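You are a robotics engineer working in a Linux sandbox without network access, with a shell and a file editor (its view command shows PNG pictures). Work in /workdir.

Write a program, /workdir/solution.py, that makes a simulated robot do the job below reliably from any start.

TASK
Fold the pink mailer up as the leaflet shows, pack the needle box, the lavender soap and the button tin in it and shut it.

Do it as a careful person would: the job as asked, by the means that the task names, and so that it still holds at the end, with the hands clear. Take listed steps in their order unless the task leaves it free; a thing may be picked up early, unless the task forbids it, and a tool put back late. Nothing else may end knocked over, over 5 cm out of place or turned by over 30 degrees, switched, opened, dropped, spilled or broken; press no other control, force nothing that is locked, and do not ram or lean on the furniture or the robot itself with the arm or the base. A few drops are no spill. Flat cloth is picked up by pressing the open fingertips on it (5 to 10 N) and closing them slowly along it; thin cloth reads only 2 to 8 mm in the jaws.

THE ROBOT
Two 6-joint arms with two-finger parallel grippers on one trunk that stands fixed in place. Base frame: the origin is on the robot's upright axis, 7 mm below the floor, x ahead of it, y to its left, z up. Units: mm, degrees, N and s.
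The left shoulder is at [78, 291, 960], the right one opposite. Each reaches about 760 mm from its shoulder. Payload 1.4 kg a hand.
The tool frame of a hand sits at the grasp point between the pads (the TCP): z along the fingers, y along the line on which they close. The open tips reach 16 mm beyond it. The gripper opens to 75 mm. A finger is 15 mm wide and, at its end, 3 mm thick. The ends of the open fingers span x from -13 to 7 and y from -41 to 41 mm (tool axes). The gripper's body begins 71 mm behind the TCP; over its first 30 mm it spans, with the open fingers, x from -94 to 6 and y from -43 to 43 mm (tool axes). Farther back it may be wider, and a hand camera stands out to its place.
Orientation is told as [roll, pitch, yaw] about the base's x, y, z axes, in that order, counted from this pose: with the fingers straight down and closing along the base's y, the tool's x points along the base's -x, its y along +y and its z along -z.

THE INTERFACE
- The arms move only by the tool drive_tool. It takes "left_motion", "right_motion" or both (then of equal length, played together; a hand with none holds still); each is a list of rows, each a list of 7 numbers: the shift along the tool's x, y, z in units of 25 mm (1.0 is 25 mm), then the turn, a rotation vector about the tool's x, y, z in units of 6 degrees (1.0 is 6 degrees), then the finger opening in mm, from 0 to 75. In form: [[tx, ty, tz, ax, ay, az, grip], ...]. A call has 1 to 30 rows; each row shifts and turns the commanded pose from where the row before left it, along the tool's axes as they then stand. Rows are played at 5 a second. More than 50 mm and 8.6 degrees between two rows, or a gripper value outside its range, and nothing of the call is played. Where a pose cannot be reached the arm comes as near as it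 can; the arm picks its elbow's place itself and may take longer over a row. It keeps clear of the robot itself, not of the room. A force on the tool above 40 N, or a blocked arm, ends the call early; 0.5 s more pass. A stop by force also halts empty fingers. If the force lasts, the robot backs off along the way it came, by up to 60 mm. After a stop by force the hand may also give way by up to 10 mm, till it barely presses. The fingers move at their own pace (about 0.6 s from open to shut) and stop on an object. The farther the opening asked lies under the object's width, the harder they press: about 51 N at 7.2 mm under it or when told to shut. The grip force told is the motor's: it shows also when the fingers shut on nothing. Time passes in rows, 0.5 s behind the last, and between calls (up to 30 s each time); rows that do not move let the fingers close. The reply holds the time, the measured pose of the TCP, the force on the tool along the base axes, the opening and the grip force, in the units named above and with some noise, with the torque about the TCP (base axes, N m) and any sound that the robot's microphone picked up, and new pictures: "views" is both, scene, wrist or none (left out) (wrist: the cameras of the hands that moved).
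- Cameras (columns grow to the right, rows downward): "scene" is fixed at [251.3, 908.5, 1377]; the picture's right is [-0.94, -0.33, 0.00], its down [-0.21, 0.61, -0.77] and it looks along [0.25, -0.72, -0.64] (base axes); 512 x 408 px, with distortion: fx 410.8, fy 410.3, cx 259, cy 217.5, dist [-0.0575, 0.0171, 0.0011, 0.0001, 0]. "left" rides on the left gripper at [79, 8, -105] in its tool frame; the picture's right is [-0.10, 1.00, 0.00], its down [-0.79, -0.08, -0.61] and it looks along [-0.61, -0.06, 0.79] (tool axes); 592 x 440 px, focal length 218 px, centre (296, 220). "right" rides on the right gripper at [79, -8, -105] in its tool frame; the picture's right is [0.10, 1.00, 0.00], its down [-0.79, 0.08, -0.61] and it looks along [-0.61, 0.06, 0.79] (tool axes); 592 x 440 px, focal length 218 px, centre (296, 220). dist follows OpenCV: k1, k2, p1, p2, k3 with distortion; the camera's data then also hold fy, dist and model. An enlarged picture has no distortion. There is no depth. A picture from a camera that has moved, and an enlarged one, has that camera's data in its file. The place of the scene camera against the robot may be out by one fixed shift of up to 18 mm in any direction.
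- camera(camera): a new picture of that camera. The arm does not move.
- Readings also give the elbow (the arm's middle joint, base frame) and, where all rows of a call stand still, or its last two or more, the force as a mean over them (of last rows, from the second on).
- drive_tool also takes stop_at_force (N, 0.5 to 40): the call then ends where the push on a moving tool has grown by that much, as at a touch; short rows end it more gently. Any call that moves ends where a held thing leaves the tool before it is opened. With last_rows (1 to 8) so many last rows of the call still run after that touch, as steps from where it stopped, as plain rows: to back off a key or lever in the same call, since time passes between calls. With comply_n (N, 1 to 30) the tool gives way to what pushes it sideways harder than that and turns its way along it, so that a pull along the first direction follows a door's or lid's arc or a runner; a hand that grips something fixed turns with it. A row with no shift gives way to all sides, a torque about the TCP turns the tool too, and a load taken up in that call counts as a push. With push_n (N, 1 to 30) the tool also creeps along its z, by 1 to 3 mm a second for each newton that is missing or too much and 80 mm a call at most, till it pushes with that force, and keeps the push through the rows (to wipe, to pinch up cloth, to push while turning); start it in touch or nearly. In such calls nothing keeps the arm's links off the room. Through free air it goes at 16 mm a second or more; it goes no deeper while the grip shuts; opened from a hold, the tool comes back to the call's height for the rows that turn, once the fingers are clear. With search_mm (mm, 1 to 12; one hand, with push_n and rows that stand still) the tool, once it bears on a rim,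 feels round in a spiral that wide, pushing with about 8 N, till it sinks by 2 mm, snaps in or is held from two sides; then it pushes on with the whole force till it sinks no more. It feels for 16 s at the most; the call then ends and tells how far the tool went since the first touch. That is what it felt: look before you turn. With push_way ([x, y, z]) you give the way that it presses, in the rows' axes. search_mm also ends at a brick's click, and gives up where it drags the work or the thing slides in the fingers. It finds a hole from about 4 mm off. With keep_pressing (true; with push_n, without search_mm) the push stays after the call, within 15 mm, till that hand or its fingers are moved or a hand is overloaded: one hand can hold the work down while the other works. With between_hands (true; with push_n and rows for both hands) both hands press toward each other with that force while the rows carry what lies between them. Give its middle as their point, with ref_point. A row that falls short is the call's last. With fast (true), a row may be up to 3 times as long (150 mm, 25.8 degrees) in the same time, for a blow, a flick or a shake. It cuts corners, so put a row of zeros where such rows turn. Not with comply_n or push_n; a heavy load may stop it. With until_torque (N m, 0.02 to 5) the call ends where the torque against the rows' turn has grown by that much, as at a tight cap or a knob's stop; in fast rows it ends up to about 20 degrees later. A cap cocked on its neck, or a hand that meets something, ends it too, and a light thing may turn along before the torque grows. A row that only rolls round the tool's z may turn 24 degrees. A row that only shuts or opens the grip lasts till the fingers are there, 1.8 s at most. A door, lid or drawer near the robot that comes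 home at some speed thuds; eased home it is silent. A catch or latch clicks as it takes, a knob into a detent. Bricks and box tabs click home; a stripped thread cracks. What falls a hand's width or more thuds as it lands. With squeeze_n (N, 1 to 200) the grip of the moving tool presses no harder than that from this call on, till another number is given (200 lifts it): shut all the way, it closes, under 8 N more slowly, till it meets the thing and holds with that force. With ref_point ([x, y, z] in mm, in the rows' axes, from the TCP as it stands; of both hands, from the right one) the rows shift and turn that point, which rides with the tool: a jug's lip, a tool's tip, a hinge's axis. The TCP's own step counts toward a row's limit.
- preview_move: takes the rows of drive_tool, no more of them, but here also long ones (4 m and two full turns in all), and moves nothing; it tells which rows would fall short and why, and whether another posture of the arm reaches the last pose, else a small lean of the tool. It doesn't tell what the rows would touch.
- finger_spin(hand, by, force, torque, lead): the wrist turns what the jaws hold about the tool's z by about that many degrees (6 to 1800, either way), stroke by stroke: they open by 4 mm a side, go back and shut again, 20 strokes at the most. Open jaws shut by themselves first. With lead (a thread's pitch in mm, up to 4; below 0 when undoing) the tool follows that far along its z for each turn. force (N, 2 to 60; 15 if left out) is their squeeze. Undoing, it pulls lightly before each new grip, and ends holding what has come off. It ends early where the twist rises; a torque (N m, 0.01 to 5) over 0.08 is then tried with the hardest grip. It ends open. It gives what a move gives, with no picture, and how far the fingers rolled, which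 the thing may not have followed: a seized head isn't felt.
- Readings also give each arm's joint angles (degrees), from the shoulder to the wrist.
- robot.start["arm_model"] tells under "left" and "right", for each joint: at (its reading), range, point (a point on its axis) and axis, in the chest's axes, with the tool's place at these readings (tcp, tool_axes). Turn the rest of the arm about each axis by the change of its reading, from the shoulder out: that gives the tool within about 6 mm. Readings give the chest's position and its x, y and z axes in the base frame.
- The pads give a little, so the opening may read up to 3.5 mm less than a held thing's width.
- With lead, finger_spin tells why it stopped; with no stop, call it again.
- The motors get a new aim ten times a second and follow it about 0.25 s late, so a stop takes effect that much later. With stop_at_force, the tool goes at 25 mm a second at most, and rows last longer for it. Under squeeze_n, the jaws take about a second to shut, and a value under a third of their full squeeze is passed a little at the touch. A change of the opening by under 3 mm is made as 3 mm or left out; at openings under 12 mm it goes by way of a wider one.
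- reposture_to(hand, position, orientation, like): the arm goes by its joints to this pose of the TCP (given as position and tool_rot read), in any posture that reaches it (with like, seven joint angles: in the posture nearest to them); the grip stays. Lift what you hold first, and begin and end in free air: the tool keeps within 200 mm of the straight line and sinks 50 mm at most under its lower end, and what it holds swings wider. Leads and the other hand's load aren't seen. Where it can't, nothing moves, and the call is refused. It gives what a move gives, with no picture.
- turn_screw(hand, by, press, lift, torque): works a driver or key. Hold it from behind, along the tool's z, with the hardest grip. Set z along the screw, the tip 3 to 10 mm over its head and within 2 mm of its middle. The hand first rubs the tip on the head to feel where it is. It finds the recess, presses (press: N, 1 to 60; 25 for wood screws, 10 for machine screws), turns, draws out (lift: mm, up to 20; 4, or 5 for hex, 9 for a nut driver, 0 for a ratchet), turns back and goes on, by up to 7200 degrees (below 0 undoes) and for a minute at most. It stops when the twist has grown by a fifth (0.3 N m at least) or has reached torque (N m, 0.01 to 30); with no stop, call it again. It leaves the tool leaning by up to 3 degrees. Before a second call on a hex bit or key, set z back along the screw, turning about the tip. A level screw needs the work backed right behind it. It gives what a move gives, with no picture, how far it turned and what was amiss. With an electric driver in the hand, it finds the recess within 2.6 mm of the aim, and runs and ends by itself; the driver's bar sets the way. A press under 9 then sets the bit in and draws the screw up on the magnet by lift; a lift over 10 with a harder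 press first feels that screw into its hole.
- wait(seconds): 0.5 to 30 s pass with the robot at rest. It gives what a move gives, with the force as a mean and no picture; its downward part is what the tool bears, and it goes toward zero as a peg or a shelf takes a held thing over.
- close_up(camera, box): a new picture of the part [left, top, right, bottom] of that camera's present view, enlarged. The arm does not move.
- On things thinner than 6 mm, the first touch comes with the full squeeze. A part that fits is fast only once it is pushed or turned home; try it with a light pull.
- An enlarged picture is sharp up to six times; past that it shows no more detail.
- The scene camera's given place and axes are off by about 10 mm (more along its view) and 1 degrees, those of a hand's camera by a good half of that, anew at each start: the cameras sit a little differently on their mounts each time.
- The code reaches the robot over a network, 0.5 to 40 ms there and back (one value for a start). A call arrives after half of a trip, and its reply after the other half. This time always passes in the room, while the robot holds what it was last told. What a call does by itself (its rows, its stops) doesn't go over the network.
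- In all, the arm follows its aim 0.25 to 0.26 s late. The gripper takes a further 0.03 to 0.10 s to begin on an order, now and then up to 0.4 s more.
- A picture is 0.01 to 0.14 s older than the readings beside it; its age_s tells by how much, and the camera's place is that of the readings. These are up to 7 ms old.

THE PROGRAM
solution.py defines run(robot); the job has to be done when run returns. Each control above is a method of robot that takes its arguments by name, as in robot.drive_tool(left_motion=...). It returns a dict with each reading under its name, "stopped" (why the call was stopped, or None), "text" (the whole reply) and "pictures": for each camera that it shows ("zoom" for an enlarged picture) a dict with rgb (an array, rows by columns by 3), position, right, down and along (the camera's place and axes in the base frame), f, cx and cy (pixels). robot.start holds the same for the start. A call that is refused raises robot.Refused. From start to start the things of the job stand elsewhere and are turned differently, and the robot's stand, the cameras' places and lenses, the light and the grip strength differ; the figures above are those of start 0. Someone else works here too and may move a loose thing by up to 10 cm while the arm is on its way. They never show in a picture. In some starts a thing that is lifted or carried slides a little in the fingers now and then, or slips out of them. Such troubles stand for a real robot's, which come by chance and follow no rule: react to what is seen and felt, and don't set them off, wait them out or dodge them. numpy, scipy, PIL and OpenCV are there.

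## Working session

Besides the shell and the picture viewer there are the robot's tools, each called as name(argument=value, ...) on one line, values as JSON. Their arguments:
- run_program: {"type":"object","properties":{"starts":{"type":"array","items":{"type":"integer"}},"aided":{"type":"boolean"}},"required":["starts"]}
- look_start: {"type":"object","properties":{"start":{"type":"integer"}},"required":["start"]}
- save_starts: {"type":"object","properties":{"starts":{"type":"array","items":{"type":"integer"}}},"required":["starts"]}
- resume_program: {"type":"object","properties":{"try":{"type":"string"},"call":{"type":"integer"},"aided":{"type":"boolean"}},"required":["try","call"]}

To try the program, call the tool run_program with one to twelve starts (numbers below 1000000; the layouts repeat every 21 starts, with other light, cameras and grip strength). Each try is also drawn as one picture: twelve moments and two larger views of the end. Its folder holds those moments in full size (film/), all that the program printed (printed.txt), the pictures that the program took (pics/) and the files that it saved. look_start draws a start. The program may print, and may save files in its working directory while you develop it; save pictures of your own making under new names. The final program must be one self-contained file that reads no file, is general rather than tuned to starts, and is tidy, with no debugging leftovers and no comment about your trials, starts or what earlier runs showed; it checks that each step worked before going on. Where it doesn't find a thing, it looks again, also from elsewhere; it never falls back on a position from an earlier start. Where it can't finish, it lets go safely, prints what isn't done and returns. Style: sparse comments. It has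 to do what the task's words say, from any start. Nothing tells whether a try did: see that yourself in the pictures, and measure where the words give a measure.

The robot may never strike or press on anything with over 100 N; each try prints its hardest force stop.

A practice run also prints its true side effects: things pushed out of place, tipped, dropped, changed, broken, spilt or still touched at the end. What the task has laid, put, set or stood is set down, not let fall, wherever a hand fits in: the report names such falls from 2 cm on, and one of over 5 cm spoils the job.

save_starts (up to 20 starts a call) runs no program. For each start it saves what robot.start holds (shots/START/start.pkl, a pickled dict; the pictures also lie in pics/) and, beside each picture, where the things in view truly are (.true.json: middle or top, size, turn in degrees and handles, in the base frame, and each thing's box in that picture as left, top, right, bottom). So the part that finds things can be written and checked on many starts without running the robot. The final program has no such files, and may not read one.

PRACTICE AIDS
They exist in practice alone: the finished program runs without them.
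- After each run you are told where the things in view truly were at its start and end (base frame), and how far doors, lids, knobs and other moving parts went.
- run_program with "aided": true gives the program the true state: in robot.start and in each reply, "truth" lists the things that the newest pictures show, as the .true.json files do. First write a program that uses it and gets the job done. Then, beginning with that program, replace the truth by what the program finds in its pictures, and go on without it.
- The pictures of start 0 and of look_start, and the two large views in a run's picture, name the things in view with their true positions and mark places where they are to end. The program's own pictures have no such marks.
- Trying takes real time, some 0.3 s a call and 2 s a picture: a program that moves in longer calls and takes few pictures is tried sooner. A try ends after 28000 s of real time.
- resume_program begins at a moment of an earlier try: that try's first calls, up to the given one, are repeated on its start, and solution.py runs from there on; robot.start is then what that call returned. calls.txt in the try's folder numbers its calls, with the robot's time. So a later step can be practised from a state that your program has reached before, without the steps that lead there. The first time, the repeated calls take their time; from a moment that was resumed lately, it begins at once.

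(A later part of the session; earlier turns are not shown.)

run_program(starts=[210,212,213,216,217,220,222,224,225,227,228,229])

```text
start 210: the program ran to its end; ended at 1912 s after 778 calls; force stops 0; side effects: none; picture: runs/143_start210/film.png
truly, at the start (base frame, mm): pink mailer middle [424.0, 273.0, 749.0], turned -23.0 degrees; needle box middle [448.0, -164.0, 764.0], turned -107.0 degrees; pink mailer inside top [425.0, 276.0, 751.0], turned -23.0 degrees; lavender soap middle [536.0, -198.0, 764.0], turned -116.0 degrees; button tin middle [359.0, -130.0, 764.0], turned -111.0 degrees; pink mailer left front ear middle [278.0, 235.0, 749.0], turned to -0.0 degrees (shut 90.0, open 0.0); pink mailer front wall middle [388.0, 187.0, 749.0], turned to 0.0 degrees (shut 90.0, open 0.0); pink mailer left outer wall middle [299.0, 325.0, 749.0], turned to -0.0 degrees (shut 90.0, open 0.0); pink mailer right front ear middle [499.0, 142.0, 749.0], turned to -0.0 degrees (shut 90.0, open 0.0); pink mailer left wall top middle [263.0, 341.0, 749.0], turned to 0.0 degrees (shut 90.0, open 0.0); pink mailer left inner wall middle [227.0, 356.0, 749.0], turned to 0.0 degrees (shut 90.0, open 0.0); pink mailer right outer wall middle [548.0, 220.0, 749.0], turned to -0.0 degrees (shut 90.0, open 0.0); pink mailer left back ear middle [349.0, 404.0, 749.0], turned to 0.0 degrees (shut 90.0, open 0.0); pink mailer back wall middle [460.0, 359.0, 749.0], turned to -0.0 degrees (shut 90.0, open 0.0); pink mailer right wall top middle [585.0, 205.0, 749.0], turned to 0.0 degrees (shut 90.0, open 0.0); narrow cream board middle [448.0, -164.0, 752.0], turned -111.0 degrees
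truly, at the end (base frame, mm): pink mailer middle [449.0, 46.0, 749.0], turned -68.0 degrees; pink mailer left wall top middle [413.0, 134.0, 822.0], turned to 87.7 degrees (shut 90.0, open 0.0); pink mailer left outer wall middle [412.0, 137.0, 786.0], turned to 89.6 degrees (shut 90.0, open 0.0); pink mailer left lid wing middle [419.0, 127.0, 793.0], turned to 90.8 degrees (shut 90.0, open 0.0); narrow cream board middle [448.0, -164.0, 752.0], turned -111.0 degrees; pink mailer lid middle [449.0, 46.0, 820.0], turned to 91.5 degrees (shut 90.0, open 0.0); pink mailer back wall middle [501.0, 67.0, 786.0], turned to 90.9 degrees (shut 90.0, open 0.0)
truly, parts that move: pink mailer left front ear turns from 90 (shut) to 0 (open) degrees: -0 at the start, -26.5 to 144.8 on the way, 89.5 at the end; pink mailer front wall turns from 90 (shut) to 0 (open) degrees: 0 at the start, 0 to 146.5 on the way, 89.4 at the end; pink mailer left outer wall turns from 90 (shut) to 0 (open) degrees: -0 at the start, -2.3 to 90.4 on the way, 89.6 at the end; pink mailer right front ear turns from 90 (shut) to 0 (open) degrees: -0 at the start, -26.5 to 145 on the way, 89.5 at the end; pink mailer left wall top turns from 90 (shut) to 0 (open) degrees: 0 at the start, -0.7 to 90.1 on the way, 87.7 at the end; pink mailer left inner wall turns from 90 (shut) to 0 (open) degrees: 0 at the start, -0.3 to 129.7 on the way, 91.7 at the end; pink mailer right outer wall turns from 90 (shut) to 0 (open) degrees: -0 at the start, -1.6 to 93 on the way, 89.6 at the end; pink mailer left back ear turns from 90 (shut) to 0 (open) degrees: 0 at the start, -21.9 to 144.7 on the way, 89.5 at the end
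The mailer is folded, packed and shut.

start 212: the program ran to its end; ended at 2536 s after 983 calls; force stops 0; side effects: none; picture: runs/143_start212/film.png
truly, at the start (base frame, mm): pink mailer middle [360.0, 378.0, 747.0], turned -66.0 degrees; needle box middle [606.0, 18.0, 761.0], turned -10.0 degrees; pink mailer inside top [364.0, 379.0, 748.0], turned -66.0 degrees; lavender soap middle [628.0, 110.0, 762.0], turned -19.0 degrees; button tin middle [583.0, -74.0, 762.0], turned -14.0 degrees; pink mailer right front ear middle [326.0, 230.0, 747.0], turned to -0.0 degrees (shut 90.0, open 0.0); pink mailer front wall middle [276.0, 339.0, 747.0], turned to 0.0 degrees (shut 90.0, open 0.0); pink mailer right outer wall middle [416.0, 255.0, 747.0], turned to -0.0 degrees (shut 90.0, open 0.0); pink mailer right wall top middle [432.0, 218.0, 747.0], turned to 0.0 degrees (shut 90.0, open 0.0); pink mailer right inner wall middle [448.0, 183.0, 747.0], turned to 0.0 degrees (shut 90.0, open 0.0); pink mailer right back ear middle [493.0, 306.0, 747.0], turned to 0.0 degrees (shut 90.0, open 0.0); pink mailer back wall middle [445.0, 416.0, 747.0], turned to -0.0 degrees (shut 90.0, open 0.0); pink mailer left front ear middle [227.0, 449.0, 747.0], turned to -0.0 degrees (shut 90.0, open 0.0); pink mailer left outer wall middle [305.0, 501.0, 747.0], turned to -0.0 degrees (shut 90.0, open 0.0); pink mailer left back ear middle [394.0, 525.0, 747.0], turned to 0.0 degrees (shut 90.0, open 0.0); pink mailer right lid wing middle [575.0, 349.0, 747.0], turned to 0.0 degrees (shut 90.0, open 0.0)
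truly, at the end (base frame, mm): pink mailer right wall top middle [427.0, -113.0, 820.0], turned to 88.2 degrees (shut 90.0, open 0.0); pink mailer right front ear middle [397.0, -122.0, 782.0], turned to 89.5 degrees (shut 90.0, open 0.0); pink mailer right outer wall middle [428.0, -116.0, 783.0], turned to 89.6 degrees (shut 90.0, open 0.0); pink mailer left wall top middle [371.0, 69.0, 820.0], turned to 91.5 degrees (shut 90.0, open 0.0); pink mailer right inner wall middle [426.0, -109.0, 784.0], turned to 91.2 degrees (shut 90.0, open 0.0); pink mailer right lid wing middle [427.0, -105.0, 790.0], turned to 89.2 degrees (shut 90.0, open 0.0); pink mailer left outer wall middle [370.0, 72.0, 783.0], turned to 89.6 degrees (shut 90.0, open 0.0); pink mailer left inner wall middle [372.0, 65.0, 783.0], turned to 87.9 degrees (shut 90.0, open 0.0); pink mailer left lid wing middle [375.0, 62.0, 790.0], turned to 90.0 degrees (shut 90.0, open 0.0); pink mailer front wall middle [345.0, -39.0, 783.0], turned to 89.3 degrees (shut 90.0, open 0.0); pink mailer tuck flap middle [347.0, -38.0, 782.0], turned to 88.3 degrees (shut 90.0, open 0.0); pink mailer lid middle [399.0, -22.0, 817.0], turned to 91.4 degrees (shut 90.0, open 0.0)
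truly, parts that move: pink mailer right front ear turns from 90 (shut) to 0 (open) degrees: -0 at the start, -52.1 to 144.8 on the way, 89.5 at the end; pink mailer front wall turns from 90 (shut) to 0 (open) degrees: 0 at the start, 0 to 153.5 on the way, 89.3 at the end; pink mailer right outer wall turns from 90 (shut) to 0 (open) degrees: -0 at the start, -0 to 91.5 on the way, 89.6 at the end; pink mailer right wall top turns from 90 (shut) to 0 (open) degrees: 0 at the start, -0.5 to 91.1 on the way, 88.2 at the end; pink mailer right inner wall turns from 90 (shut) to 0 (open) degrees: 0 at the start, 0 to 130.2 on the way, 91.2 at the end; pink mailer right back ear turns from 90 (shut) to 0 (open) degrees: 0 at the start, -16.4 to 146.8 on the way, 89.5 at the end; pink mailer back wall turns from 90 (shut) to 0 (open) degrees: -0 at the start, -1 to 142.6 on the way, 91 at the end; pink mailer left front ear turns from 90 (shut) to 0 (open) degrees: -0 at the start, -52.2 to 144.4 on the way, 89.5 at the end
The mailer is folded, packed and shut.

start 213: the program ran to its end; ended at 461 s after 168 calls; force stops 0; side effects: none; picture: runs/143_start213/film.png
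truly, at the start (base frame, mm): pink mailer middle [438.0, 219.0, 748.0], turned -35.0 degrees; needle box middle [556.0, -175.0, 763.0], turned -98.0 degrees; pink mailer inside top [440.0, 222.0, 750.0], turned -35.0 degrees; lavender soap middle [649.0, -195.0, 763.0], turned -107.0 degrees; button tin middle [464.0, -155.0, 763.0], turned -102.0 degrees; pink mailer left front ear middle [287.0, 212.0, 748.0], turned to -0.0 degrees (shut 90.0, open 0.0); pink mailer front wall middle [385.0, 143.0, 748.0], turned to 0.0 degrees (shut 90.0, open 0.0); pink mailer left outer wall middle [327.0, 296.0, 748.0], turned to -0.0 degrees (shut 90.0, open 0.0); pink mailer left wall top middle [294.0, 318.0, 748.0], turned to 0.0 degrees (shut 90.0, open 0.0); pink mailer right front ear middle [485.0, 75.0, 748.0], turned to -0.0 degrees (shut 90.0, open 0.0); pink mailer left inner wall middle [262.0, 341.0, 748.0], turned to 0.0 degrees (shut 90.0, open 0.0); pink mailer left back ear middle [391.0, 363.0, 748.0], turned to 0.0 degrees (shut 90.0, open 0.0); pink mailer back wall middle [491.0, 295.0, 748.0], turned to -0.0 degrees (shut 90.0, open 0.0); pink mailer right outer wall middle [549.0, 142.0, 748.0], turned to -0.0 degrees (shut 90.0, open 0.0); pink mailer right wall top middle [582.0, 119.0, 748.0], turned to 0.0 degrees (shut 90.0, open 0.0); pink mailer right back ear middle [589.0, 226.0, 748.0], turned to 0.0 degrees (shut 90.0, open 0.0)
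truly, at the end (base frame, mm): pink mailer middle [438.0, 219.0, 748.0], turned -35.0 degrees; needle box middle [556.0, -175.0, 763.0], turned -98.0 degrees; pink mailer inside top [440.0, 222.0, 750.0], turned -35.0 degrees; lavender soap middle [649.0, -195.0, 763.0], turned -107.0 degrees; button tin middle [464.0, -155.0, 763.0], turned -102.0 degrees; pink mailer left back ear middle [391.0, 363.0, 748.0], turned to 0.0 degrees (shut 90.0, open 0.0); pink mailer left inner wall middle [262.0, 341.0, 748.0], turned to 0.0 degrees (shut 90.0, open 0.0); pink mailer left wall top middle [294.0, 318.0, 748.0], turned to 0.0 degrees (shut 90.0, open 0.0); pink mailer left lid wing middle [449.0, 435.0, 748.0], turned to 0.0 degrees (shut 90.0, open 0.0); pink mailer left outer wall middle [327.0, 296.0, 748.0], turned to -0.0 degrees (shut 90.0, open 0.0); pink mailer back wall middle [491.0, 295.0, 748.0], turned to -0.0 degrees (shut 90.0, open 0.0); pink mailer left front ear middle [287.0, 212.0, 748.0], turned to -0.0 degrees (shut 90.0, open 0.0); pink mailer lid middle [543.0, 371.0, 748.0], turned to -0.0 degrees (shut 90.0, open 0.0); pink mailer tuck flap middle [593.0, 443.0, 748.0], turned to -0.0 degrees (shut 90.0, open 0.0); pink mailer front wall middle [385.0, 143.0, 748.0], turned to 0.0 degrees (shut 90.0, open 0.0); narrow cream board middle [556.0, -175.0, 751.0], turned -102.0 degrees
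truly, parts that move: pink mailer left front ear turns from 90 (shut) to 0 (open) degrees: -0 at the start, -0 to -0 on the way, -0 at the end; pink mailer front wall turns from 90 (shut) to 0 (open) degrees: 0 at the start, 0 to 0 on the way, 0 at the end; pink mailer left outer wall turns from 90 (shut) to 0 (open) degrees: -0 at the start, -0 to -0 on the way, -0 at the end; pink mailer left wall top turns from 90 (shut) to 0 (open) degrees: 0 at the start, 0 to 0 on the way, 0 at the end; pink mailer right front ear turns from 90 (shut) to 0 (open) degrees: -0 at the start, -0 to -0 on the way, -0 at the end; pink mailer left inner wall turns from 90 (shut) to 0 (open) degrees: 0 at the start, 0 to 0 on the way, 0 at the end; pink mailer left back ear turns from 90 (shut) to 0 (open) degrees: 0 at the start, 0 to 0 on the way, 0 at the end; pink mailer back wall turns from 90 (shut) to 0 (open) degrees: -0 at the start, -0 to -0 on the way, -0 at the end
Stopped: not all three things are to be seen. Not done: the whole job

start 216: the program ran to its end; ended at 2156 s after 861 calls; force stops 0; side effects: none; picture: runs/143_start216/film.png
truly, at the start (base frame, mm): pink mailer middle [423.0, 362.0, 736.0], turned -53.0 degrees; needle box middle [594.0, -40.0, 750.0], turned -168.0 degrees; pink mailer inside top [426.0, 364.0, 737.0], turned -53.0 degrees; lavender soap middle [608.0, -134.0, 751.0], turned -177.0 degrees; button tin middle [580.0, 54.0, 751.0], turned -172.0 degrees; pink mailer front wall middle [349.0, 306.0, 736.0], turned to 0.0 degrees (shut 90.0, open 0.0); pink mailer right front ear middle [422.0, 211.0, 736.0], turned to -0.0 degrees (shut 90.0, open 0.0); pink mailer left front ear middle [277.0, 402.0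, 736.0], turned to -0.0 degrees (shut 90.0, open 0.0); pink mailer right outer wall middle [504.0, 254.0, 736.0], turned to -0.0 degrees (shut 90.0, open 0.0); pink mailer left outer wall middle [341.0, 469.0, 736.0], turned to -0.0 degrees (shut 90.0, open 0.0); pink mailer right wall top middle [528.0, 222.0, 736.0], turned to 0.0 degrees (shut 90.0, open 0.0); pink mailer left wall top middle [317.0, 501.0, 736.0], turned to 0.0 degrees (shut 90.0, open 0.0); pink mailer back wall middle [497.0, 418.0, 736.0], turned to -0.0 degrees (shut 90.0, open 0.0); pink mailer right inner wall middle [552.0, 191.0, 736.0], turned to 0.0 degrees (shut 90.0, open 0.0); pink mailer left inner wall middle [293.0, 532.0, 736.0], turned to 0.0 degrees (shut 90.0, open 0.0); pink mailer right back ear middle [568.0, 321.0, 736.0], turned to 0.0 degrees (shut 90.0, open 0.0)
truly, at the end (base frame, mm): pink mailer right wall top middle [456.0, -110.0, 809.0], turned to 87.4 degrees (shut 90.0, open 0.0); pink mailer right front ear middle [426.0, -121.0, 771.0], turned to 89.5 degrees (shut 90.0, open 0.0); pink mailer right outer wall middle [457.0, -113.0, 773.0], turned to 89.6 degrees (shut 90.0, open 0.0); pink mailer right inner wall middle [454.0, -107.0, 773.0], turned to 92.0 degrees (shut 90.0, open 0.0); pink mailer right lid wing middle [455.0, -102.0, 780.0], turned to 89.2 degrees (shut 90.0, open 0.0); pink mailer left wall top middle [388.0, 68.0, 809.0], turned to 88.3 degrees (shut 90.0, open 0.0); pink mailer left outer wall middle [387.0, 71.0, 773.0], turned to 89.6 degrees (shut 90.0, open 0.0); pink mailer left lid wing middle [393.0, 61.0, 780.0], turned to 89.2 degrees (shut 90.0, open 0.0); pink mailer front wall middle [369.0, -41.0, 772.0], turned to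 89.3 degrees (shut 90.0, open 0.0); pink mailer tuck flap middle [372.0, -40.0, 771.0], turned to 88.3 degrees (shut 90.0, open 0.0)
truly, parts that move: pink mailer front wall turns from 90 (shut) to 0 (open) degrees: 0 at the start, 0 to 147.5 on the way, 89.3 at the end; pink mailer right front ear turns from 90 (shut) to 0 (open) degrees: -0 at the start, -28.3 to 144.9 on the way, 89.5 at the end; pink mailer left front ear turns from 90 (shut) to 0 (open) degrees: -0 at the start, -28.3 to 145.1 on the way, 89.5 at the end; pink mailer right outer wall turns from 90 (shut) to 0 (open) degrees: -0 at the start, -0 to 92.5 on the way, 89.6 at the end; pink mailer left outer wall turns from 90 (shut) to 0 (open) degrees: -0 at the start, -0 to 90.3 on the way, 89.6 at the end; pink mailer right wall top turns from 90 (shut) to 0 (open) degrees: 0 at the start, -0.5 to 90 on the way, 87.4 at the end; pink mailer left wall top turns from 90 (shut) to 0 (open) degrees: 0 at the start, -0.6 to 90.8 on the way, 88.3 at the end; pink mailer back wall turns from 90 (shut) to 0 (open) degrees: -0 at the start, -1.2 to 144.4 on the way, 91 at the end
The mailer is folded, packed and shut.

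start 217: the program ran to its end; ended at 2254 s after 912 calls; force stops 0; side effects: none; picture: runs/143_start217/film.png
truly, at the start (base frame, mm): pink mailer middle [356.0, 199.0, 737.0], turned -69.0 degrees; needle box middle [564.0, -96.0, 752.0], turned -50.0 degrees; pink mailer inside top [360.0, 201.0, 739.0], turned -69.0 degrees; lavender soap middle [641.0, -39.0, 752.0], turned -59.0 degrees; button tin middle [488.0, -152.0, 752.0], turned -54.0 degrees; pink mailer front wall middle [269.0, 166.0, 737.0], turned to 0.0 degrees (shut 90.0, open 0.0); pink mailer left outer wall middle [307.0, 325.0, 737.0], turned to -0.0 degrees (shut 90.0, open 0.0); pink mailer left front ear middle [227.0, 278.0, 737.0], turned to -0.0 degrees (shut 90.0, open 0.0); pink mailer back wall middle [443.0, 233.0, 737.0], turned to -0.0 degrees (shut 90.0, open 0.0); pink mailer left back ear middle [398.0, 344.0, 737.0], turned to 0.0 degrees (shut 90.0, open 0.0); pink mailer left wall top middle [293.0, 362.0, 737.0], turned to 0.0 degrees (shut 90.0, open 0.0); pink mailer right outer wall middle [404.0, 73.0, 737.0], turned to -0.0 degrees (shut 90.0, open 0.0); pink mailer right front ear middle [313.0, 54.0, 737.0], turned to -0.0 degrees (shut 90.0, open 0.0); pink mailer left inner wall middle [279.0, 399.0, 737.0], turned to 0.0 degrees (shut 90.0, open 0.0); pink mailer right back ear middle [484.0, 120.0, 737.0], turned to 0.0 degrees (shut 90.0, open 0.0); pink mailer lid middle [528.0, 265.0, 737.0], turned to -0.0 degrees (shut 90.0, open 0.0)
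truly, at the end (base frame, mm): pink mailer middle [399.0, 48.0, 737.0], turned -82.0 degrees; pink mailer left wall top middle [386.0, 142.0, 810.0], turned to 91.5 degrees (shut 90.0, open 0.0); pink mailer left outer wall middle [386.0, 145.0, 774.0], turned to 89.6 degrees (shut 90.0, open 0.0); pink mailer left lid wing middle [390.0, 131.0, 781.0], turned to 98.0 degrees (shut 90.0, open 0.0); pink mailer lid middle [400.0, 48.0, 808.0], turned to 91.5 degrees (shut 90.0, open 0.0); pink mailer front wall middle [343.0, 40.0, 773.0], turned to 89.4 degrees (shut 90.0, open 0.0); pink mailer tuck flap middle [346.0, 40.0, 772.0], turned to 88.1 degrees (shut 90.0, open 0.0); pink mailer back wall middle [455.0, 56.0, 774.0], turned to 90.9 degrees (shut 90.0, open 0.0); pink mailer right wall top middle [413.0, -46.0, 810.0], turned to 89.9 degrees (shut 90.0, open 0.0)
truly, parts that move: pink mailer front wall turns from 90 (shut) to 0 (open) degrees: 0 at the start, 0 to 147.7 on the way, 89.4 at the end; pink mailer left outer wall turns from 90 (shut) to 0 (open) degrees: -0 at the start, -0 to 90.3 on the way, 89.6 at the end; pink mailer left front ear turns from 90 (shut) to 0 (open) degrees: -0 at the start, -29.1 to 144.5 on the way, 89.5 at the end; pink mailer back wall turns from 90 (shut) to 0 (open) degrees: -0 at the start, -1 to 142 on the way, 90.9 at the end; pink mailer left back ear turns from 90 (shut) to 0 (open) degrees: 0 at the start, -14.3 to 142.2 on the way, 89.5 at the end; pink mailer left wall top turns from 90 (shut) to 0 (open) degrees: 0 at the start, -0.1 to 94.1 on the way, 91.5 at the end; pink mailer right outer wall turns from 90 (shut) to 0 (open) degrees: -0 at the start, -2.4 to 93.5 on the way, 89.6 at the end; pink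 mailer right front ear turns from 90 (shut) to 0 (open) degrees: -0 at the start, -29.1 to 144.5 on the way, 89.5 at the end
The mailer is folded, packed and shut.

start 220: the program ran to its end; ended at 2102 s after 876 calls; force stops 0; side effects: none; picture: runs/143_start220/film.png
truly, at the start (base frame, mm): pink mailer middle [462.0, 71.0, 751.0], turned -97.0 degrees; needle box middle [512.0, -295.0, 766.0], turned -106.0 degrees; pink mailer inside top [465.0, 70.0, 753.0], turned -97.0 degrees; lavender soap middle [601.0, -326.0, 766.0], turned -115.0 degrees; button tin middle [422.0, -263.0, 766.0], turned -110.0 degrees; pink mailer front wall middle [370.0, 83.0, 751.0], turned to 0.0 degrees (shut 90.0, open 0.0); pink mailer right front ear middle [355.0, -37.0, 751.0], turned to -0.0 degrees (shut 90.0, open 0.0); pink mailer left front ear middle [386.0, 202.0, 751.0], turned to -0.0 degrees (shut 90.0, open 0.0); pink mailer right outer wall middle [444.0, -63.0, 751.0], turned to -0.0 degrees (shut 90.0, open 0.0); pink mailer right inner wall middle [434.0, -142.0, 751.0], turned to 0.0 degrees (shut 90.0, open 0.0); pink mailer right wall top middle [439.0, -103.0, 751.0], turned to 0.0 degrees (shut 90.0, open 0.0); narrow cream board middle [512.0, -295.0, 754.0], turned -110.0 degrees; pink mailer left outer wall middle [479.0, 204.0, 751.0], turned to -0.0 degrees (shut 90.0, open 0.0); pink mailer back wall middle [554.0, 59.0, 751.0], turned to -0.0 degrees (shut 90.0, open 0.0); pink mailer right back ear middle [537.0, -60.0, 751.0], turned to 0.0 degrees (shut 90.0, open 0.0); pink mailer left wall top middle [484.0, 244.0, 751.0], turned to 0.0 degrees (shut 90.0, open 0.0)
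truly, at the end (base frame, mm): narrow cream board middle [512.0, -295.0, 754.0], turned -110.0 degrees; pink mailer right wall top middle [450.0, -114.0, 825.0], turned to 88.5 degrees (shut 90.0, open 0.0); pink mailer right front ear middle [419.0, -122.0, 787.0], turned to 89.5 degrees (shut 90.0, open 0.0); pink mailer right outer wall middle [451.0, -117.0, 788.0], turned to 89.6 degrees (shut 90.0, open 0.0); pink mailer right inner wall middle [449.0, -110.0, 789.0], turned to 90.9 degrees (shut 90.0, open 0.0); pink mailer right lid wing middle [449.0, -104.0, 795.0], turned to 92.6 degrees (shut 90.0, open 0.0); pink mailer left wall top middle [397.0, 69.0, 825.0], turned to 88.7 degrees (shut 90.0, open 0.0); pink mailer left outer wall middle [396.0, 72.0, 788.0], turned to 89.6 degrees (shut 90.0, open 0.0); pink mailer left lid wing middle [402.0, 61.0, 795.0], turned to 93.0 degrees (shut 90.0, open 0.0); pink mailer front wall middle [369.0, -38.0, 788.0], turned to 89.4 degrees (shut 90.0, open 0.0); pink mailer tuck flap middle [372.0, -37.0, 787.0], turned to 88.2 degrees (shut 90.0, open 0.0); pink mailer lid middle [424.0, -22.0, 822.0], turned to 91.5 degrees (shut 90.0, open 0.0)
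truly, parts that move: pink mailer front wall turns from 90 (shut) to 0 (open) degrees: 0 at the start, 0 to 149.6 on the way, 89.4 at the end; pink mailer right front ear turns from 90 (shut) to 0 (open) degrees: -0 at the start, -37.1 to 144.2 on the way, 89.5 at the end; pink mailer left front ear turns from 90 (shut) to 0 (open) degrees: -0 at the start, -37.1 to 145.4 on the way, 89.5 at the end; pink mailer right outer wall turns from 90 (shut) to 0 (open) degrees: -0 at the start, -4.2 to 92 on the way, 89.6 at the end; pink mailer right inner wall turns from 90 (shut) to 0 (open) degrees: 0 at the start, 0 to 132.2 on the way, 90.9 at the end; pink mailer right wall top turns from 90 (shut) to 0 (open) degrees: 0 at the start, -0.7 to 90.2 on the way, 88.5 at the end; pink mailer left outer wall turns from 90 (shut) to 0 (open) degrees: -0 at the start, -0.1 to 90.3 on the way, 89.6 at the end; pink mailer back wall turns from 90 (shut) to 0 (open) degrees: -0 at the start, -0.6 to 144.1 on the way, 91 at the end
The mailer is folded, packed and shut.

start 222: the program ran to its end; ended at 1690 s after 689 calls; force stops 0; side effects: none; picture: runs/143_start222/film.png
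truly, at the start (base frame, mm): pink mailer middle [401.0, 77.0, 749.0], turned -139.0 degrees; needle box middle [497.0, -351.0, 763.0], turned 1.0 degrees; pink mailer inside top [403.0, 74.0, 750.0], turned -139.0 degrees; lavender soap middle [502.0, -256.0, 764.0], turned -8.0 degrees; button tin middle [492.0, -446.0, 764.0], turned -3.0 degrees; pink mailer right front ear middle [250.0, 68.0, 749.0], turned to -0.0 degrees (shut 90.0, open 0.0); pink mailer right outer wall middle [298.0, -11.0, 749.0], turned to -0.0 degrees (shut 90.0, open 0.0); pink mailer right wall top middle [268.0, -37.0, 749.0], turned to 0.0 degrees (shut 90.0, open 0.0); pink mailer front wall middle [340.0, 148.0, 749.0], turned to 0.0 degrees (shut 90.0, open 0.0); pink mailer right inner wall middle [238.0, -62.0, 749.0], turned to 0.0 degrees (shut 90.0, open 0.0); pink mailer right lid wing middle [434.0, -137.0, 749.0], turned to 0.0 degrees (shut 90.0, open 0.0); pink mailer right back ear middle [369.0, -70.0, 749.0], turned to 0.0 degrees (shut 90.0, open 0.0); narrow cream board middle [497.0, -351.0, 751.0], turned -3.0 degrees; pink mailer back wall middle [461.0, 7.0, 749.0], turned to -0.0 degrees (shut 90.0, open 0.0); pink mailer left front ear middle [432.0, 225.0, 749.0], turned to -0.0 degrees (shut 90.0, open 0.0); pink mailer left outer wall middle [503.0, 165.0, 749.0], turned to -0.0 degrees (shut 90.0, open 0.0)
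truly, at the end (base frame, mm): narrow cream board middle [497.0, -351.0, 751.0], turned -3.0 degrees; pink mailer right wall top middle [465.0, -102.0, 822.0], turned to 89.5 degrees (shut 90.0, open 0.0); pink mailer right front ear middle [435.0, -114.0, 784.0], turned to 89.5 degrees (shut 90.0, open 0.0); pink mailer left wall top middle [396.0, 75.0, 822.0], turned to 91.1 degrees (shut 90.0, open 0.0); pink mailer right outer wall middle [466.0, -105.0, 786.0], turned to 89.6 degrees (shut 90.0, open 0.0); pink mailer right inner wall middle [463.0, -99.0, 786.0], turned to 89.9 degrees (shut 90.0, open 0.0); pink mailer right lid wing middle [463.0, -93.0, 793.0], turned to 92.1 degrees (shut 90.0, open 0.0); pink mailer left outer wall middle [394.0, 78.0, 786.0], turned to 89.6 degrees (shut 90.0, open 0.0); pink mailer left lid wing middle [400.0, 69.0, 793.0], turned to 89.7 degrees (shut 90.0, open 0.0); pink mailer front wall middle [377.0, -34.0, 785.0], turned to 89.3 degrees (shut 90.0, open 0.0); pink mailer tuck flap middle [380.0, -33.0, 784.0], turned to 88.2 degrees (shut 90.0, open 0.0); pink mailer lid middle [430.0, -13.0, 820.0], turned to 91.4 degrees (shut 90.0, open 0.0)
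truly, parts that move: pink mailer right front ear turns from 90 (shut) to 0 (open) degrees: -0 at the start, -56.1 to 145 on the way, 89.5 at the end; pink mailer right outer wall turns from 90 (shut) to 0 (open) degrees: -0 at the start, -0 to 91.8 on the way, 89.6 at the end; pink mailer right wall top turns from 90 (shut) to 0 (open) degrees: 0 at the start, -0.3 to 92.8 on the way, 89.5 at the end; pink mailer front wall turns from 90 (shut) to 0 (open) degrees: 0 at the start, 0 to 154.5 on the way, 89.3 at the end; pink mailer right inner wall turns from 90 (shut) to 0 (open) degrees: 0 at the start, 0 to 130.2 on the way, 89.9 at the end; pink mailer right lid wing turns from 90 (shut) to 0 (open) degrees: 0 at the start, 0 to 166.5 on the way, 92.1 at the end; pink mailer right back ear turns from 90 (shut) to 0 (open) degrees: 0 at the start, -16.5 to 144.6 on the way, 89.5 at the end; pink mailer back wall turns from 90 (shut) to 0 (open) degrees: -0 at the start, -1 to 142.7 on the way, 91 at the end
The mailer is folded, packed and shut.

start 224: the program ran to its end; ended at 2468 s after 1006 calls; force stops 0; side effects: none; picture: runs/143_start224/film.png
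truly, at the start (base frame, mm): pink mailer middle [331.0, 326.0, 747.0], turned -72.0 degrees; needle box middle [515.0, -26.0, 761.0], turned -94.0 degrees; pink mailer inside top [334.0, 328.0, 748.0], turned -72.0 degrees; lavender soap middle [609.0, -39.0, 762.0], turned -103.0 degrees; button tin middle [421.0, -12.0, 762.0], turned -98.0 degrees; pink mailer front wall middle [243.0, 297.0, 747.0], turned to 0.0 degrees (shut 90.0, open 0.0); pink mailer right front ear middle [281.0, 184.0, 747.0], turned to -0.0 degrees (shut 90.0, open 0.0); pink mailer right outer wall middle [373.0, 198.0, 747.0], turned to -0.0 degrees (shut 90.0, open 0.0); pink mailer right wall top middle [385.0, 160.0, 747.0], turned to 0.0 degrees (shut 90.0, open 0.0); pink mailer back wall middle [419.0, 355.0, 747.0], turned to -0.0 degrees (shut 90.0, open 0.0); pink mailer right back ear middle [455.0, 241.0, 747.0], turned to 0.0 degrees (shut 90.0, open 0.0); pink mailer left front ear middle [206.0, 412.0, 747.0], turned to -0.0 degrees (shut 90.0, open 0.0); pink mailer right inner wall middle [397.0, 123.0, 747.0], turned to 0.0 degrees (shut 90.0, open 0.0); pink mailer left outer wall middle [289.0, 455.0, 747.0], turned to -0.0 degrees (shut 90.0, open 0.0); pink mailer left back ear middle [380.0, 469.0, 747.0], turned to 0.0 degrees (shut 90.0, open 0.0); pink mailer left wall top middle [276.0, 492.0, 747.0], turned to 0.0 degrees (shut 90.0, open 0.0)
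truly, at the end (base frame, mm): pink mailer middle [421.0, 190.0, 747.0], turned -51.0 degrees; pink mailer left wall top middle [361.0, 263.0, 820.0], turned to 91.1 degrees (shut 90.0, open 0.0); pink mailer left outer wall middle [359.0, 266.0, 783.0], turned to 89.6 degrees (shut 90.0, open 0.0); pink mailer left lid wing middle [368.0, 257.0, 790.0], turned to 93.5 degrees (shut 90.0, open 0.0); pink mailer lid middle [421.0, 190.0, 817.0], turned to 91.4 degrees (shut 90.0, open 0.0); pink mailer back wall middle [464.0, 225.0, 783.0], turned to 91.0 degrees (shut 90.0, open 0.0); pink mailer tuck flap middle [379.0, 155.0, 782.0], turned to 88.3 degrees (shut 90.0, open 0.0); pink mailer front wall middle [377.0, 153.0, 783.0], turned to 89.3 degrees (shut 90.0, open 0.0); pink mailer right wall top middle [481.0, 116.0, 819.0], turned to 93.7 degrees (shut 90.0, open 0.0); pink mailer right inner wall middle [479.0, 119.0, 783.0], turned to 85.7 degrees (shut 90.0, open 0.0); pink mailer right outer wall middle [483.0, 113.0, 783.0], turned to 89.6 degrees (shut 90.0, open 0.0)
truly, parts that move: pink mailer front wall turns from 90 (shut) to 0 (open) degrees: 0 at the start, 0 to 146.8 on the way, 89.3 at the end; pink mailer right front ear turns from 90 (shut) to 0 (open) degrees: -0 at the start, -27.4 to 144.8 on the way, 89.5 at the end; pink mailer right outer wall turns from 90 (shut) to 0 (open) degrees: -0 at the start, -6.1 to 91.2 on the way, 89.6 at the end; pink mailer right wall top turns from 90 (shut) to 0 (open) degrees: 0 at the start, -0.2 to 94.9 on the way, 93.7 at the end; pink mailer back wall turns from 90 (shut) to 0 (open) degrees: -0 at the start, -0.5 to 145.9 on the way, 91 at the end; pink mailer right back ear turns from 90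 (shut) to 0 (open) degrees: 0 at the start, -24.9 to 145.3 on the way, 89.5 at the end; pink mailer left front ear turns from 90 (shut) to 0 (open) degrees: -0 at the start, -27.4 to 145.3 on the way, 89.5 at the end; pink mailer right inner wall turns from 90 (shut) to 0 (open) degrees: 0 at the start, 0 to 128.2 on the way, 85.7 at the end
The mailer is folded, packed and shut.

start 225: the program ran to its end; ended at 1851 s after 750 calls; force stops 0; side effects: none; picture: runs/143_start225/film.png
truly, at the start (base frame, mm): pink mailer middle [299.0, 142.0, 737.0], turned -65.0 degrees; needle box middle [433.0, -287.0, 751.0], turned 162.0 degrees; pink mailer inside top [303.0, 143.0, 738.0], turned -65.0 degrees; lavender soap middle [398.0, -375.0, 752.0], turned 153.0 degrees; button tin middle [468.0, -199.0, 752.0], turned 158.0 degrees; pink mailer right front ear middle [266.0, -6.0, 737.0], turned to -0.0 degrees (shut 90.0, open 0.0); pink mailer front wall middle [215.0, 103.0, 737.0], turned to 0.0 degrees (shut 90.0, open 0.0); pink mailer right outer wall middle [356.0, 19.0, 737.0], turned to -0.0 degrees (shut 90.0, open 0.0); pink mailer right wall top middle [372.0, -17.0, 737.0], turned to 0.0 degrees (shut 90.0, open 0.0); pink mailer right inner wall middle [389.0, -53.0, 737.0], turned to 0.0 degrees (shut 90.0, open 0.0); pink mailer right back ear middle [433.0, 71.0, 737.0], turned to 0.0 degrees (shut 90.0, open 0.0); pink mailer back wall middle [384.0, 180.0, 737.0], turned to -0.0 degrees (shut 90.0, open 0.0); pink mailer left front ear middle [166.0, 212.0, 737.0], turned to -0.0 degrees (shut 90.0, open 0.0); pink mailer left outer wall middle [243.0, 264.0, 737.0], turned to -0.0 degrees (shut 90.0, open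 0.0); pink mailer left back ear middle [332.0, 289.0, 737.0], turned to 0.0 degrees (shut 90.0, open 0.0); pink mailer left wall top middle [226.0, 300.0, 737.0], turned to 0.0 degrees (shut 90.0, open 0.0)
truly, at the end (base frame, mm): narrow cream board middle [433.0, -287.0, 739.0], turned 158.0 degrees; pink mailer left wall top middle [392.0, 171.0, 810.0], turned to 87.0 degrees (shut 90.0, open 0.0); pink mailer left outer wall middle [391.0, 174.0, 773.0], turned to 89.6 degrees (shut 90.0, open 0.0); pink mailer left inner wall middle [393.0, 167.0, 774.0], turned to 92.4 degrees (shut 90.0, open 0.0); pink mailer left lid wing middle [396.0, 162.0, 780.0], turned to 92.7 degrees (shut 90.0, open 0.0); pink mailer lid middle [416.0, 79.0, 807.0], turned to 91.5 degrees (shut 90.0, open 0.0); pink mailer back wall middle [470.0, 93.0, 773.0], turned to 90.9 degrees (shut 90.0, open 0.0); pink mailer front wall middle [361.0, 64.0, 773.0], turned to 89.4 degrees (shut 90.0, open 0.0); pink mailer tuck flap middle [364.0, 65.0, 772.0], turned to 88.2 degrees (shut 90.0, open 0.0)
truly, parts that move: pink mailer right front ear turns from 90 (shut) to 0 (open) degrees: -0 at the start, -31.3 to 144.8 on the way, 89.5 at the end; pink mailer front wall turns from 90 (shut) to 0 (open) degrees: 0 at the start, 0 to 148.8 on the way, 89.4 at the end; pink mailer right outer wall turns from 90 (shut) to 0 (open) degrees: -0 at the start, -0 to 92.4 on the way, 89.6 at the end; pink mailer right wall top turns from 90 (shut) to 0 (open) degrees: 0 at the start, -1.7 to 92.1 on the way, 88.6 at the end; pink mailer right inner wall turns from 90 (shut) to 0 (open) degrees: 0 at the start, 0 to 133.8 on the way, 90.8 at the end; pink mailer right back ear turns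 from 90 (shut) to 0 (open) degrees: 0 at the start, -24.7 to 145.7 on the way, 89.5 at the end; pink mailer back wall turns from 90 (shut) to 0 (open) degrees: -0 at the start, -1.1 to 145.8 on the way, 90.9 at the end; pink mailer left front ear turns from 90 (shut) to 0 (open) degrees: -0 at the start, -34.5 to 144.5 on the way, 89.5 at the end
The mailer is folded, packed and shut.

start 227: the program ran to its end; ended at 1872 s after 755 calls; force stops 0; side effects: none; picture: runs/143_start227/film.png
truly, at the start (base frame, mm): pink mailer middle [473.0, 138.0, 733.0], turned -36.0 degrees; needle box middle [463.0, -274.0, 747.0], turned -169.0 degrees; pink mailer inside top [475.0, 142.0, 734.0], turned -36.0 degrees; lavender soap middle [475.0, -368.0, 748.0], turned -178.0 degrees; button tin middle [451.0, -179.0, 748.0], turned -173.0 degrees; pink mailer left front ear middle [322.0, 136.0, 733.0], turned to -0.0 degrees (shut 90.0, open 0.0); narrow cream board middle [463.0, -274.0, 735.0], turned -173.0 degrees; pink mailer front wall middle [418.0, 64.0, 733.0], turned to 0.0 degrees (shut 90.0, open 0.0); pink mailer left outer wall middle [364.0, 218.0, 733.0], turned to -0.0 degrees (shut 90.0, open 0.0); pink mailer left wall top middle [332.0, 242.0, 733.0], turned to 0.0 degrees (shut 90.0, open 0.0); pink mailer right front ear middle [515.0, -7.0, 733.0], turned to -0.0 degrees (shut 90.0, open 0.0); pink mailer left inner wall middle [300.0, 265.0, 733.0], turned to 0.0 degrees (shut 90.0, open 0.0); pink mailer left back ear middle [430.0, 283.0, 733.0], turned to 0.0 degrees (shut 90.0, open 0.0); pink mailer back wall middle [528.0, 213.0, 733.0], turned to -0.0 degrees (shut 90.0, open 0.0); pink mailer right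 outer wall middle [582.0, 59.0, 733.0], turned to -0.0 degrees (shut 90.0, open 0.0); pink mailer right wall top middle [614.0, 35.0, 733.0], turned to 0.0 degrees (shut 90.0, open 0.0)
truly, at the end (base frame, mm): narrow cream board middle [464.0, -273.0, 735.0], turned -173.0 degrees; pink mailer left wall top middle [393.0, 94.0, 806.0], turned to 88.2 degrees (shut 90.0, open 0.0); pink mailer left outer wall middle [393.0, 97.0, 769.0], turned to 89.6 degrees (shut 90.0, open 0.0); pink mailer left lid wing middle [398.0, 86.0, 776.0], turned to 90.8 degrees (shut 90.0, open 0.0); pink mailer right wall top middle [444.0, -90.0, 806.0], turned to 87.1 degrees (shut 90.0, open 0.0); pink mailer right front ear middle [413.0, -98.0, 768.0], turned to 89.5 degrees (shut 90.0, open 0.0); pink mailer right outer wall middle [445.0, -93.0, 769.0], turned to 89.6 degrees (shut 90.0, open 0.0); pink mailer right inner wall middle [443.0, -86.0, 770.0], turned to 92.4 degrees (shut 90.0, open 0.0)
truly, parts that move: pink mailer left front ear turns from 90 (shut) to 0 (open) degrees: -0 at the start, -56.3 to 144.4 on the way, 89.5 at the end; pink mailer front wall turns from 90 (shut) to 0 (open) degrees: 0 at the start, 0 to 154.6 on the way, 89.3 at the end; pink mailer left outer wall turns from 90 (shut) to 0 (open) degrees: -0 at the start, -0 to 90.3 on the way, 89.6 at the end; pink mailer left wall top turns from 90 (shut) to 0 (open) degrees: 0 at the start, -0.6 to 90.7 on the way, 88.2 at the end; pink mailer right front ear turns from 90 (shut) to 0 (open) degrees: -0 at the start, -53.8 to 143.7 on the way, 89.5 at the end; pink mailer left inner wall turns from 90 (shut) to 0 (open) degrees: 0 at the start, 0 to 130.4 on the way, 91.2 at the end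; pink mailer left back ear turns from 90 (shut) to 0 (open) degrees: 0 at the start, -25.3 to 146.2 on the way, 89.5 at the end; pink mailer back wall turns from 90 (shut) to 0 (open) degrees: -0 at the start, -1.1 to 145.9 on the way, 90.9 at the end
The mailer is folded, packed and shut.

start 228: the program ran to its end; ended at 1968 s after 801 calls; force stops 0; side effects: none; picture: runs/143_start228/film.png
truly, at the start (base frame, mm): pink mailer middle [460.0, 276.0, 732.0], turned -99.0 degrees; needle box middle [513.0, -128.0, 746.0], turned -97.0 degrees; pink mailer inside top [464.0, 276.0, 733.0], turned -99.0 degrees; lavender soap middle [606.0, -147.0, 747.0], turned -106.0 degrees; button tin middle [420.0, -110.0, 747.0], turned -101.0 degrees; pink mailer front wall middle [369.0, 291.0, 732.0], turned to 0.0 degrees (shut 90.0, open 0.0); pink mailer right front ear middle [351.0, 172.0, 732.0], turned to -0.0 degrees (shut 90.0, open 0.0); pink mailer right outer wall middle [439.0, 143.0, 732.0], turned to -0.0 degrees (shut 90.0, open 0.0); pink mailer right wall top middle [433.0, 104.0, 732.0], turned to 0.0 degrees (shut 90.0, open 0.0); pink mailer left front ear middle [389.0, 409.0, 732.0], turned to -0.0 degrees (shut 90.0, open 0.0); pink mailer right inner wall middle [427.0, 65.0, 732.0], turned to 0.0 degrees (shut 90.0, open 0.0); pink mailer back wall middle [552.0, 262.0, 732.0], turned to -0.0 degrees (shut 90.0, open 0.0); pink mailer right back ear middle [532.0, 143.0, 732.0], turned to 0.0 degrees (shut 90.0, open 0.0); pink mailer left outer wall middle [481.0, 410.0, 732.0], turned to -0.0 degrees (shut 90.0, open 0.0); pink mailer left wall top middle [488.0, 449.0, 732.0], turned to 0.0 degrees (shut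 90.0, open 0.0); pink mailer left back ear middle [570.0, 381.0, 732.0], turned to 0.0 degrees (shut 90.0, open 0.0)
truly, at the end (base frame, mm): pink mailer middle [418.0, 101.0, 732.0], turned -68.0 degrees; pink mailer left wall top middle [382.0, 189.0, 805.0], turned to 87.8 degrees (shut 90.0, open 0.0); pink mailer left outer wall middle [381.0, 192.0, 769.0], turned to 89.6 degrees (shut 90.0, open 0.0); pink mailer left lid wing middle [388.0, 181.0, 776.0], turned to 92.6 degrees (shut 90.0, open 0.0); pink mailer lid middle [418.0, 101.0, 803.0], turned to 91.4 degrees (shut 90.0, open 0.0); pink mailer back wall middle [470.0, 122.0, 769.0], turned to 91.0 degrees (shut 90.0, open 0.0); pink mailer tuck flap middle [368.0, 81.0, 767.0], turned to 88.3 degrees (shut 90.0, open 0.0); pink mailer front wall middle [366.0, 80.0, 768.0], turned to 89.3 degrees (shut 90.0, open 0.0); narrow cream board middle [513.0, -128.0, 734.0], turned -101.0 degrees
truly, parts that move: pink mailer front wall turns from 90 (shut) to 0 (open) degrees: 0 at the start, 0 to 151.7 on the way, 89.3 at the end; pink mailer right front ear turns from 90 (shut) to 0 (open) degrees: -0 at the start, -43.9 to 142.4 on the way, 89.5 at the end; pink mailer right outer wall turns from 90 (shut) to 0 (open) degrees: -0 at the start, -2.3 to 92.1 on the way, 89.6 at the end; pink mailer right wall top turns from 90 (shut) to 0 (open) degrees: 0 at the start, -0.2 to 94.5 on the way, 91.3 at the end; pink mailer left front ear turns from 90 (shut) to 0 (open) degrees: -0 at the start, -45.6 to 144.6 on the way, 89.5 at the end; pink mailer right inner wall turns from 90 (shut) to 0 (open) degrees: 0 at the start, 0 to 126.1 on the way, 88.2 at the end; pink mailer back wall turns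 from 90 (shut) to 0 (open) degrees: -0 at the start, -1.1 to 143.9 on the way, 91 at the end; pink mailer right back ear turns from 90 (shut) to 0 (open) degrees: 0 at the start, -19.5 to 145.4 on the way, 89.5 at the end
The mailer is folded, packed and shut.

start 229: the program ran to its end; ended at 2028 s after 810 calls; force stops 0; side effects: none; picture: runs/143_start229/film.png
truly, at the start (base frame, mm): pink mailer middle [446.0, 123.0, 750.0], turned -93.0 degrees; needle box middle [478.0, -289.0, 764.0], turned 49.0 degrees; pink mailer inside top [450.0, 123.0, 751.0], turned -93.0 degrees; lavender soap middle [411.0, -222.0, 765.0], turned 40.0 degrees; button tin middle [545.0, -357.0, 765.0], turned 45.0 degrees; pink mailer right front ear middle [349.0, 8.0, 750.0], turned to -0.0 degrees (shut 90.0, open 0.0); pink mailer front wall middle [353.0, 128.0, 750.0], turned to 0.0 degrees (shut 90.0, open 0.0); pink mailer right outer wall middle [439.0, -11.0, 750.0], turned to -0.0 degrees (shut 90.0, open 0.0); pink mailer right wall top middle [438.0, -51.0, 750.0], turned to 0.0 degrees (shut 90.0, open 0.0); pink mailer right inner wall middle [436.0, -90.0, 750.0], turned to 0.0 degrees (shut 90.0, open 0.0); pink mailer left front ear middle [360.0, 248.0, 750.0], turned to -0.0 degrees (shut 90.0, open 0.0); pink mailer right back ear middle [532.0, -1.0, 750.0], turned to 0.0 degrees (shut 90.0, open 0.0); pink mailer back wall middle [539.0, 119.0, 750.0], turned to -0.0 degrees (shut 90.0, open 0.0); pink mailer left outer wall middle [452.0, 258.0, 750.0], turned to -0.0 degrees (shut 90.0, open 0.0); pink mailer left wall top middle [454.0, 298.0, 750.0], turned to 0.0 degrees (shut 90.0, open 0.0); narrow cream board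 middle [478.0, -289.0, 752.0], turned 45.0 degrees
truly, at the end (base frame, mm): narrow cream board middle [479.0, -288.0, 752.0], turned 45.0 degrees; pink mailer left wall top middle [388.0, 89.0, 823.0], turned to 88.1 degrees (shut 90.0, open 0.0); pink mailer right wall top middle [455.0, -89.0, 823.0], turned to 87.3 degrees (shut 90.0, open 0.0); pink mailer right front ear middle [425.0, -100.0, 785.0], turned to 89.5 degrees (shut 90.0, open 0.0); pink mailer left outer wall middle [387.0, 92.0, 786.0], turned to 89.6 degrees (shut 90.0, open 0.0); pink mailer right outer wall middle [456.0, -92.0, 786.0], turned to 89.6 degrees (shut 90.0, open 0.0); pink mailer right inner wall middle [454.0, -85.0, 787.0], turned to 92.1 degrees (shut 90.0, open 0.0); pink mailer left lid wing middle [393.0, 83.0, 793.0], turned to 89.3 degrees (shut 90.0, open 0.0); pink mailer right lid wing middle [453.0, -78.0, 793.0], turned to 95.7 degrees (shut 90.0, open 0.0); pink mailer front wall middle [368.0, -20.0, 786.0], turned to 89.3 degrees (shut 90.0, open 0.0)
truly, parts that move: pink mailer right front ear turns from 90 (shut) to 0 (open) degrees: -0 at the start, -64.5 to 145.3 on the way, 89.5 at the end; pink mailer front wall turns from 90 (shut) to 0 (open) degrees: 0 at the start, 0 to 157.2 on the way, 89.3 at the end; pink mailer right outer wall turns from 90 (shut) to 0 (open) degrees: -0 at the start, -2.7 to 91.8 on the way, 89.6 at the end; pink mailer right wall top turns from 90 (shut) to 0 (open) degrees: 0 at the start, -1.1 to 90.9 on the way, 87.3 at the end; pink mailer right inner wall turns from 90 (shut) to 0 (open) degrees: 0 at the start, -0.1 to 130.6 on the way, 92.1 at the end; pink mailer left front ear turns from 90 (shut) to 0 (open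) degrees: -0 at the start, -64.5 to 144 on the way, 89.5 at the end; pink mailer right back ear turns from 90 (shut) to 0 (open) degrees: 0 at the start, -19.6 to 145.2 on the way, 89.5 at the end; pink mailer back wall turns from 90 (shut) to 0 (open) degrees: -0 at the start, -1 to 143.9 on the way, 91 at the end
The mailer is folded, packed and shut.
```

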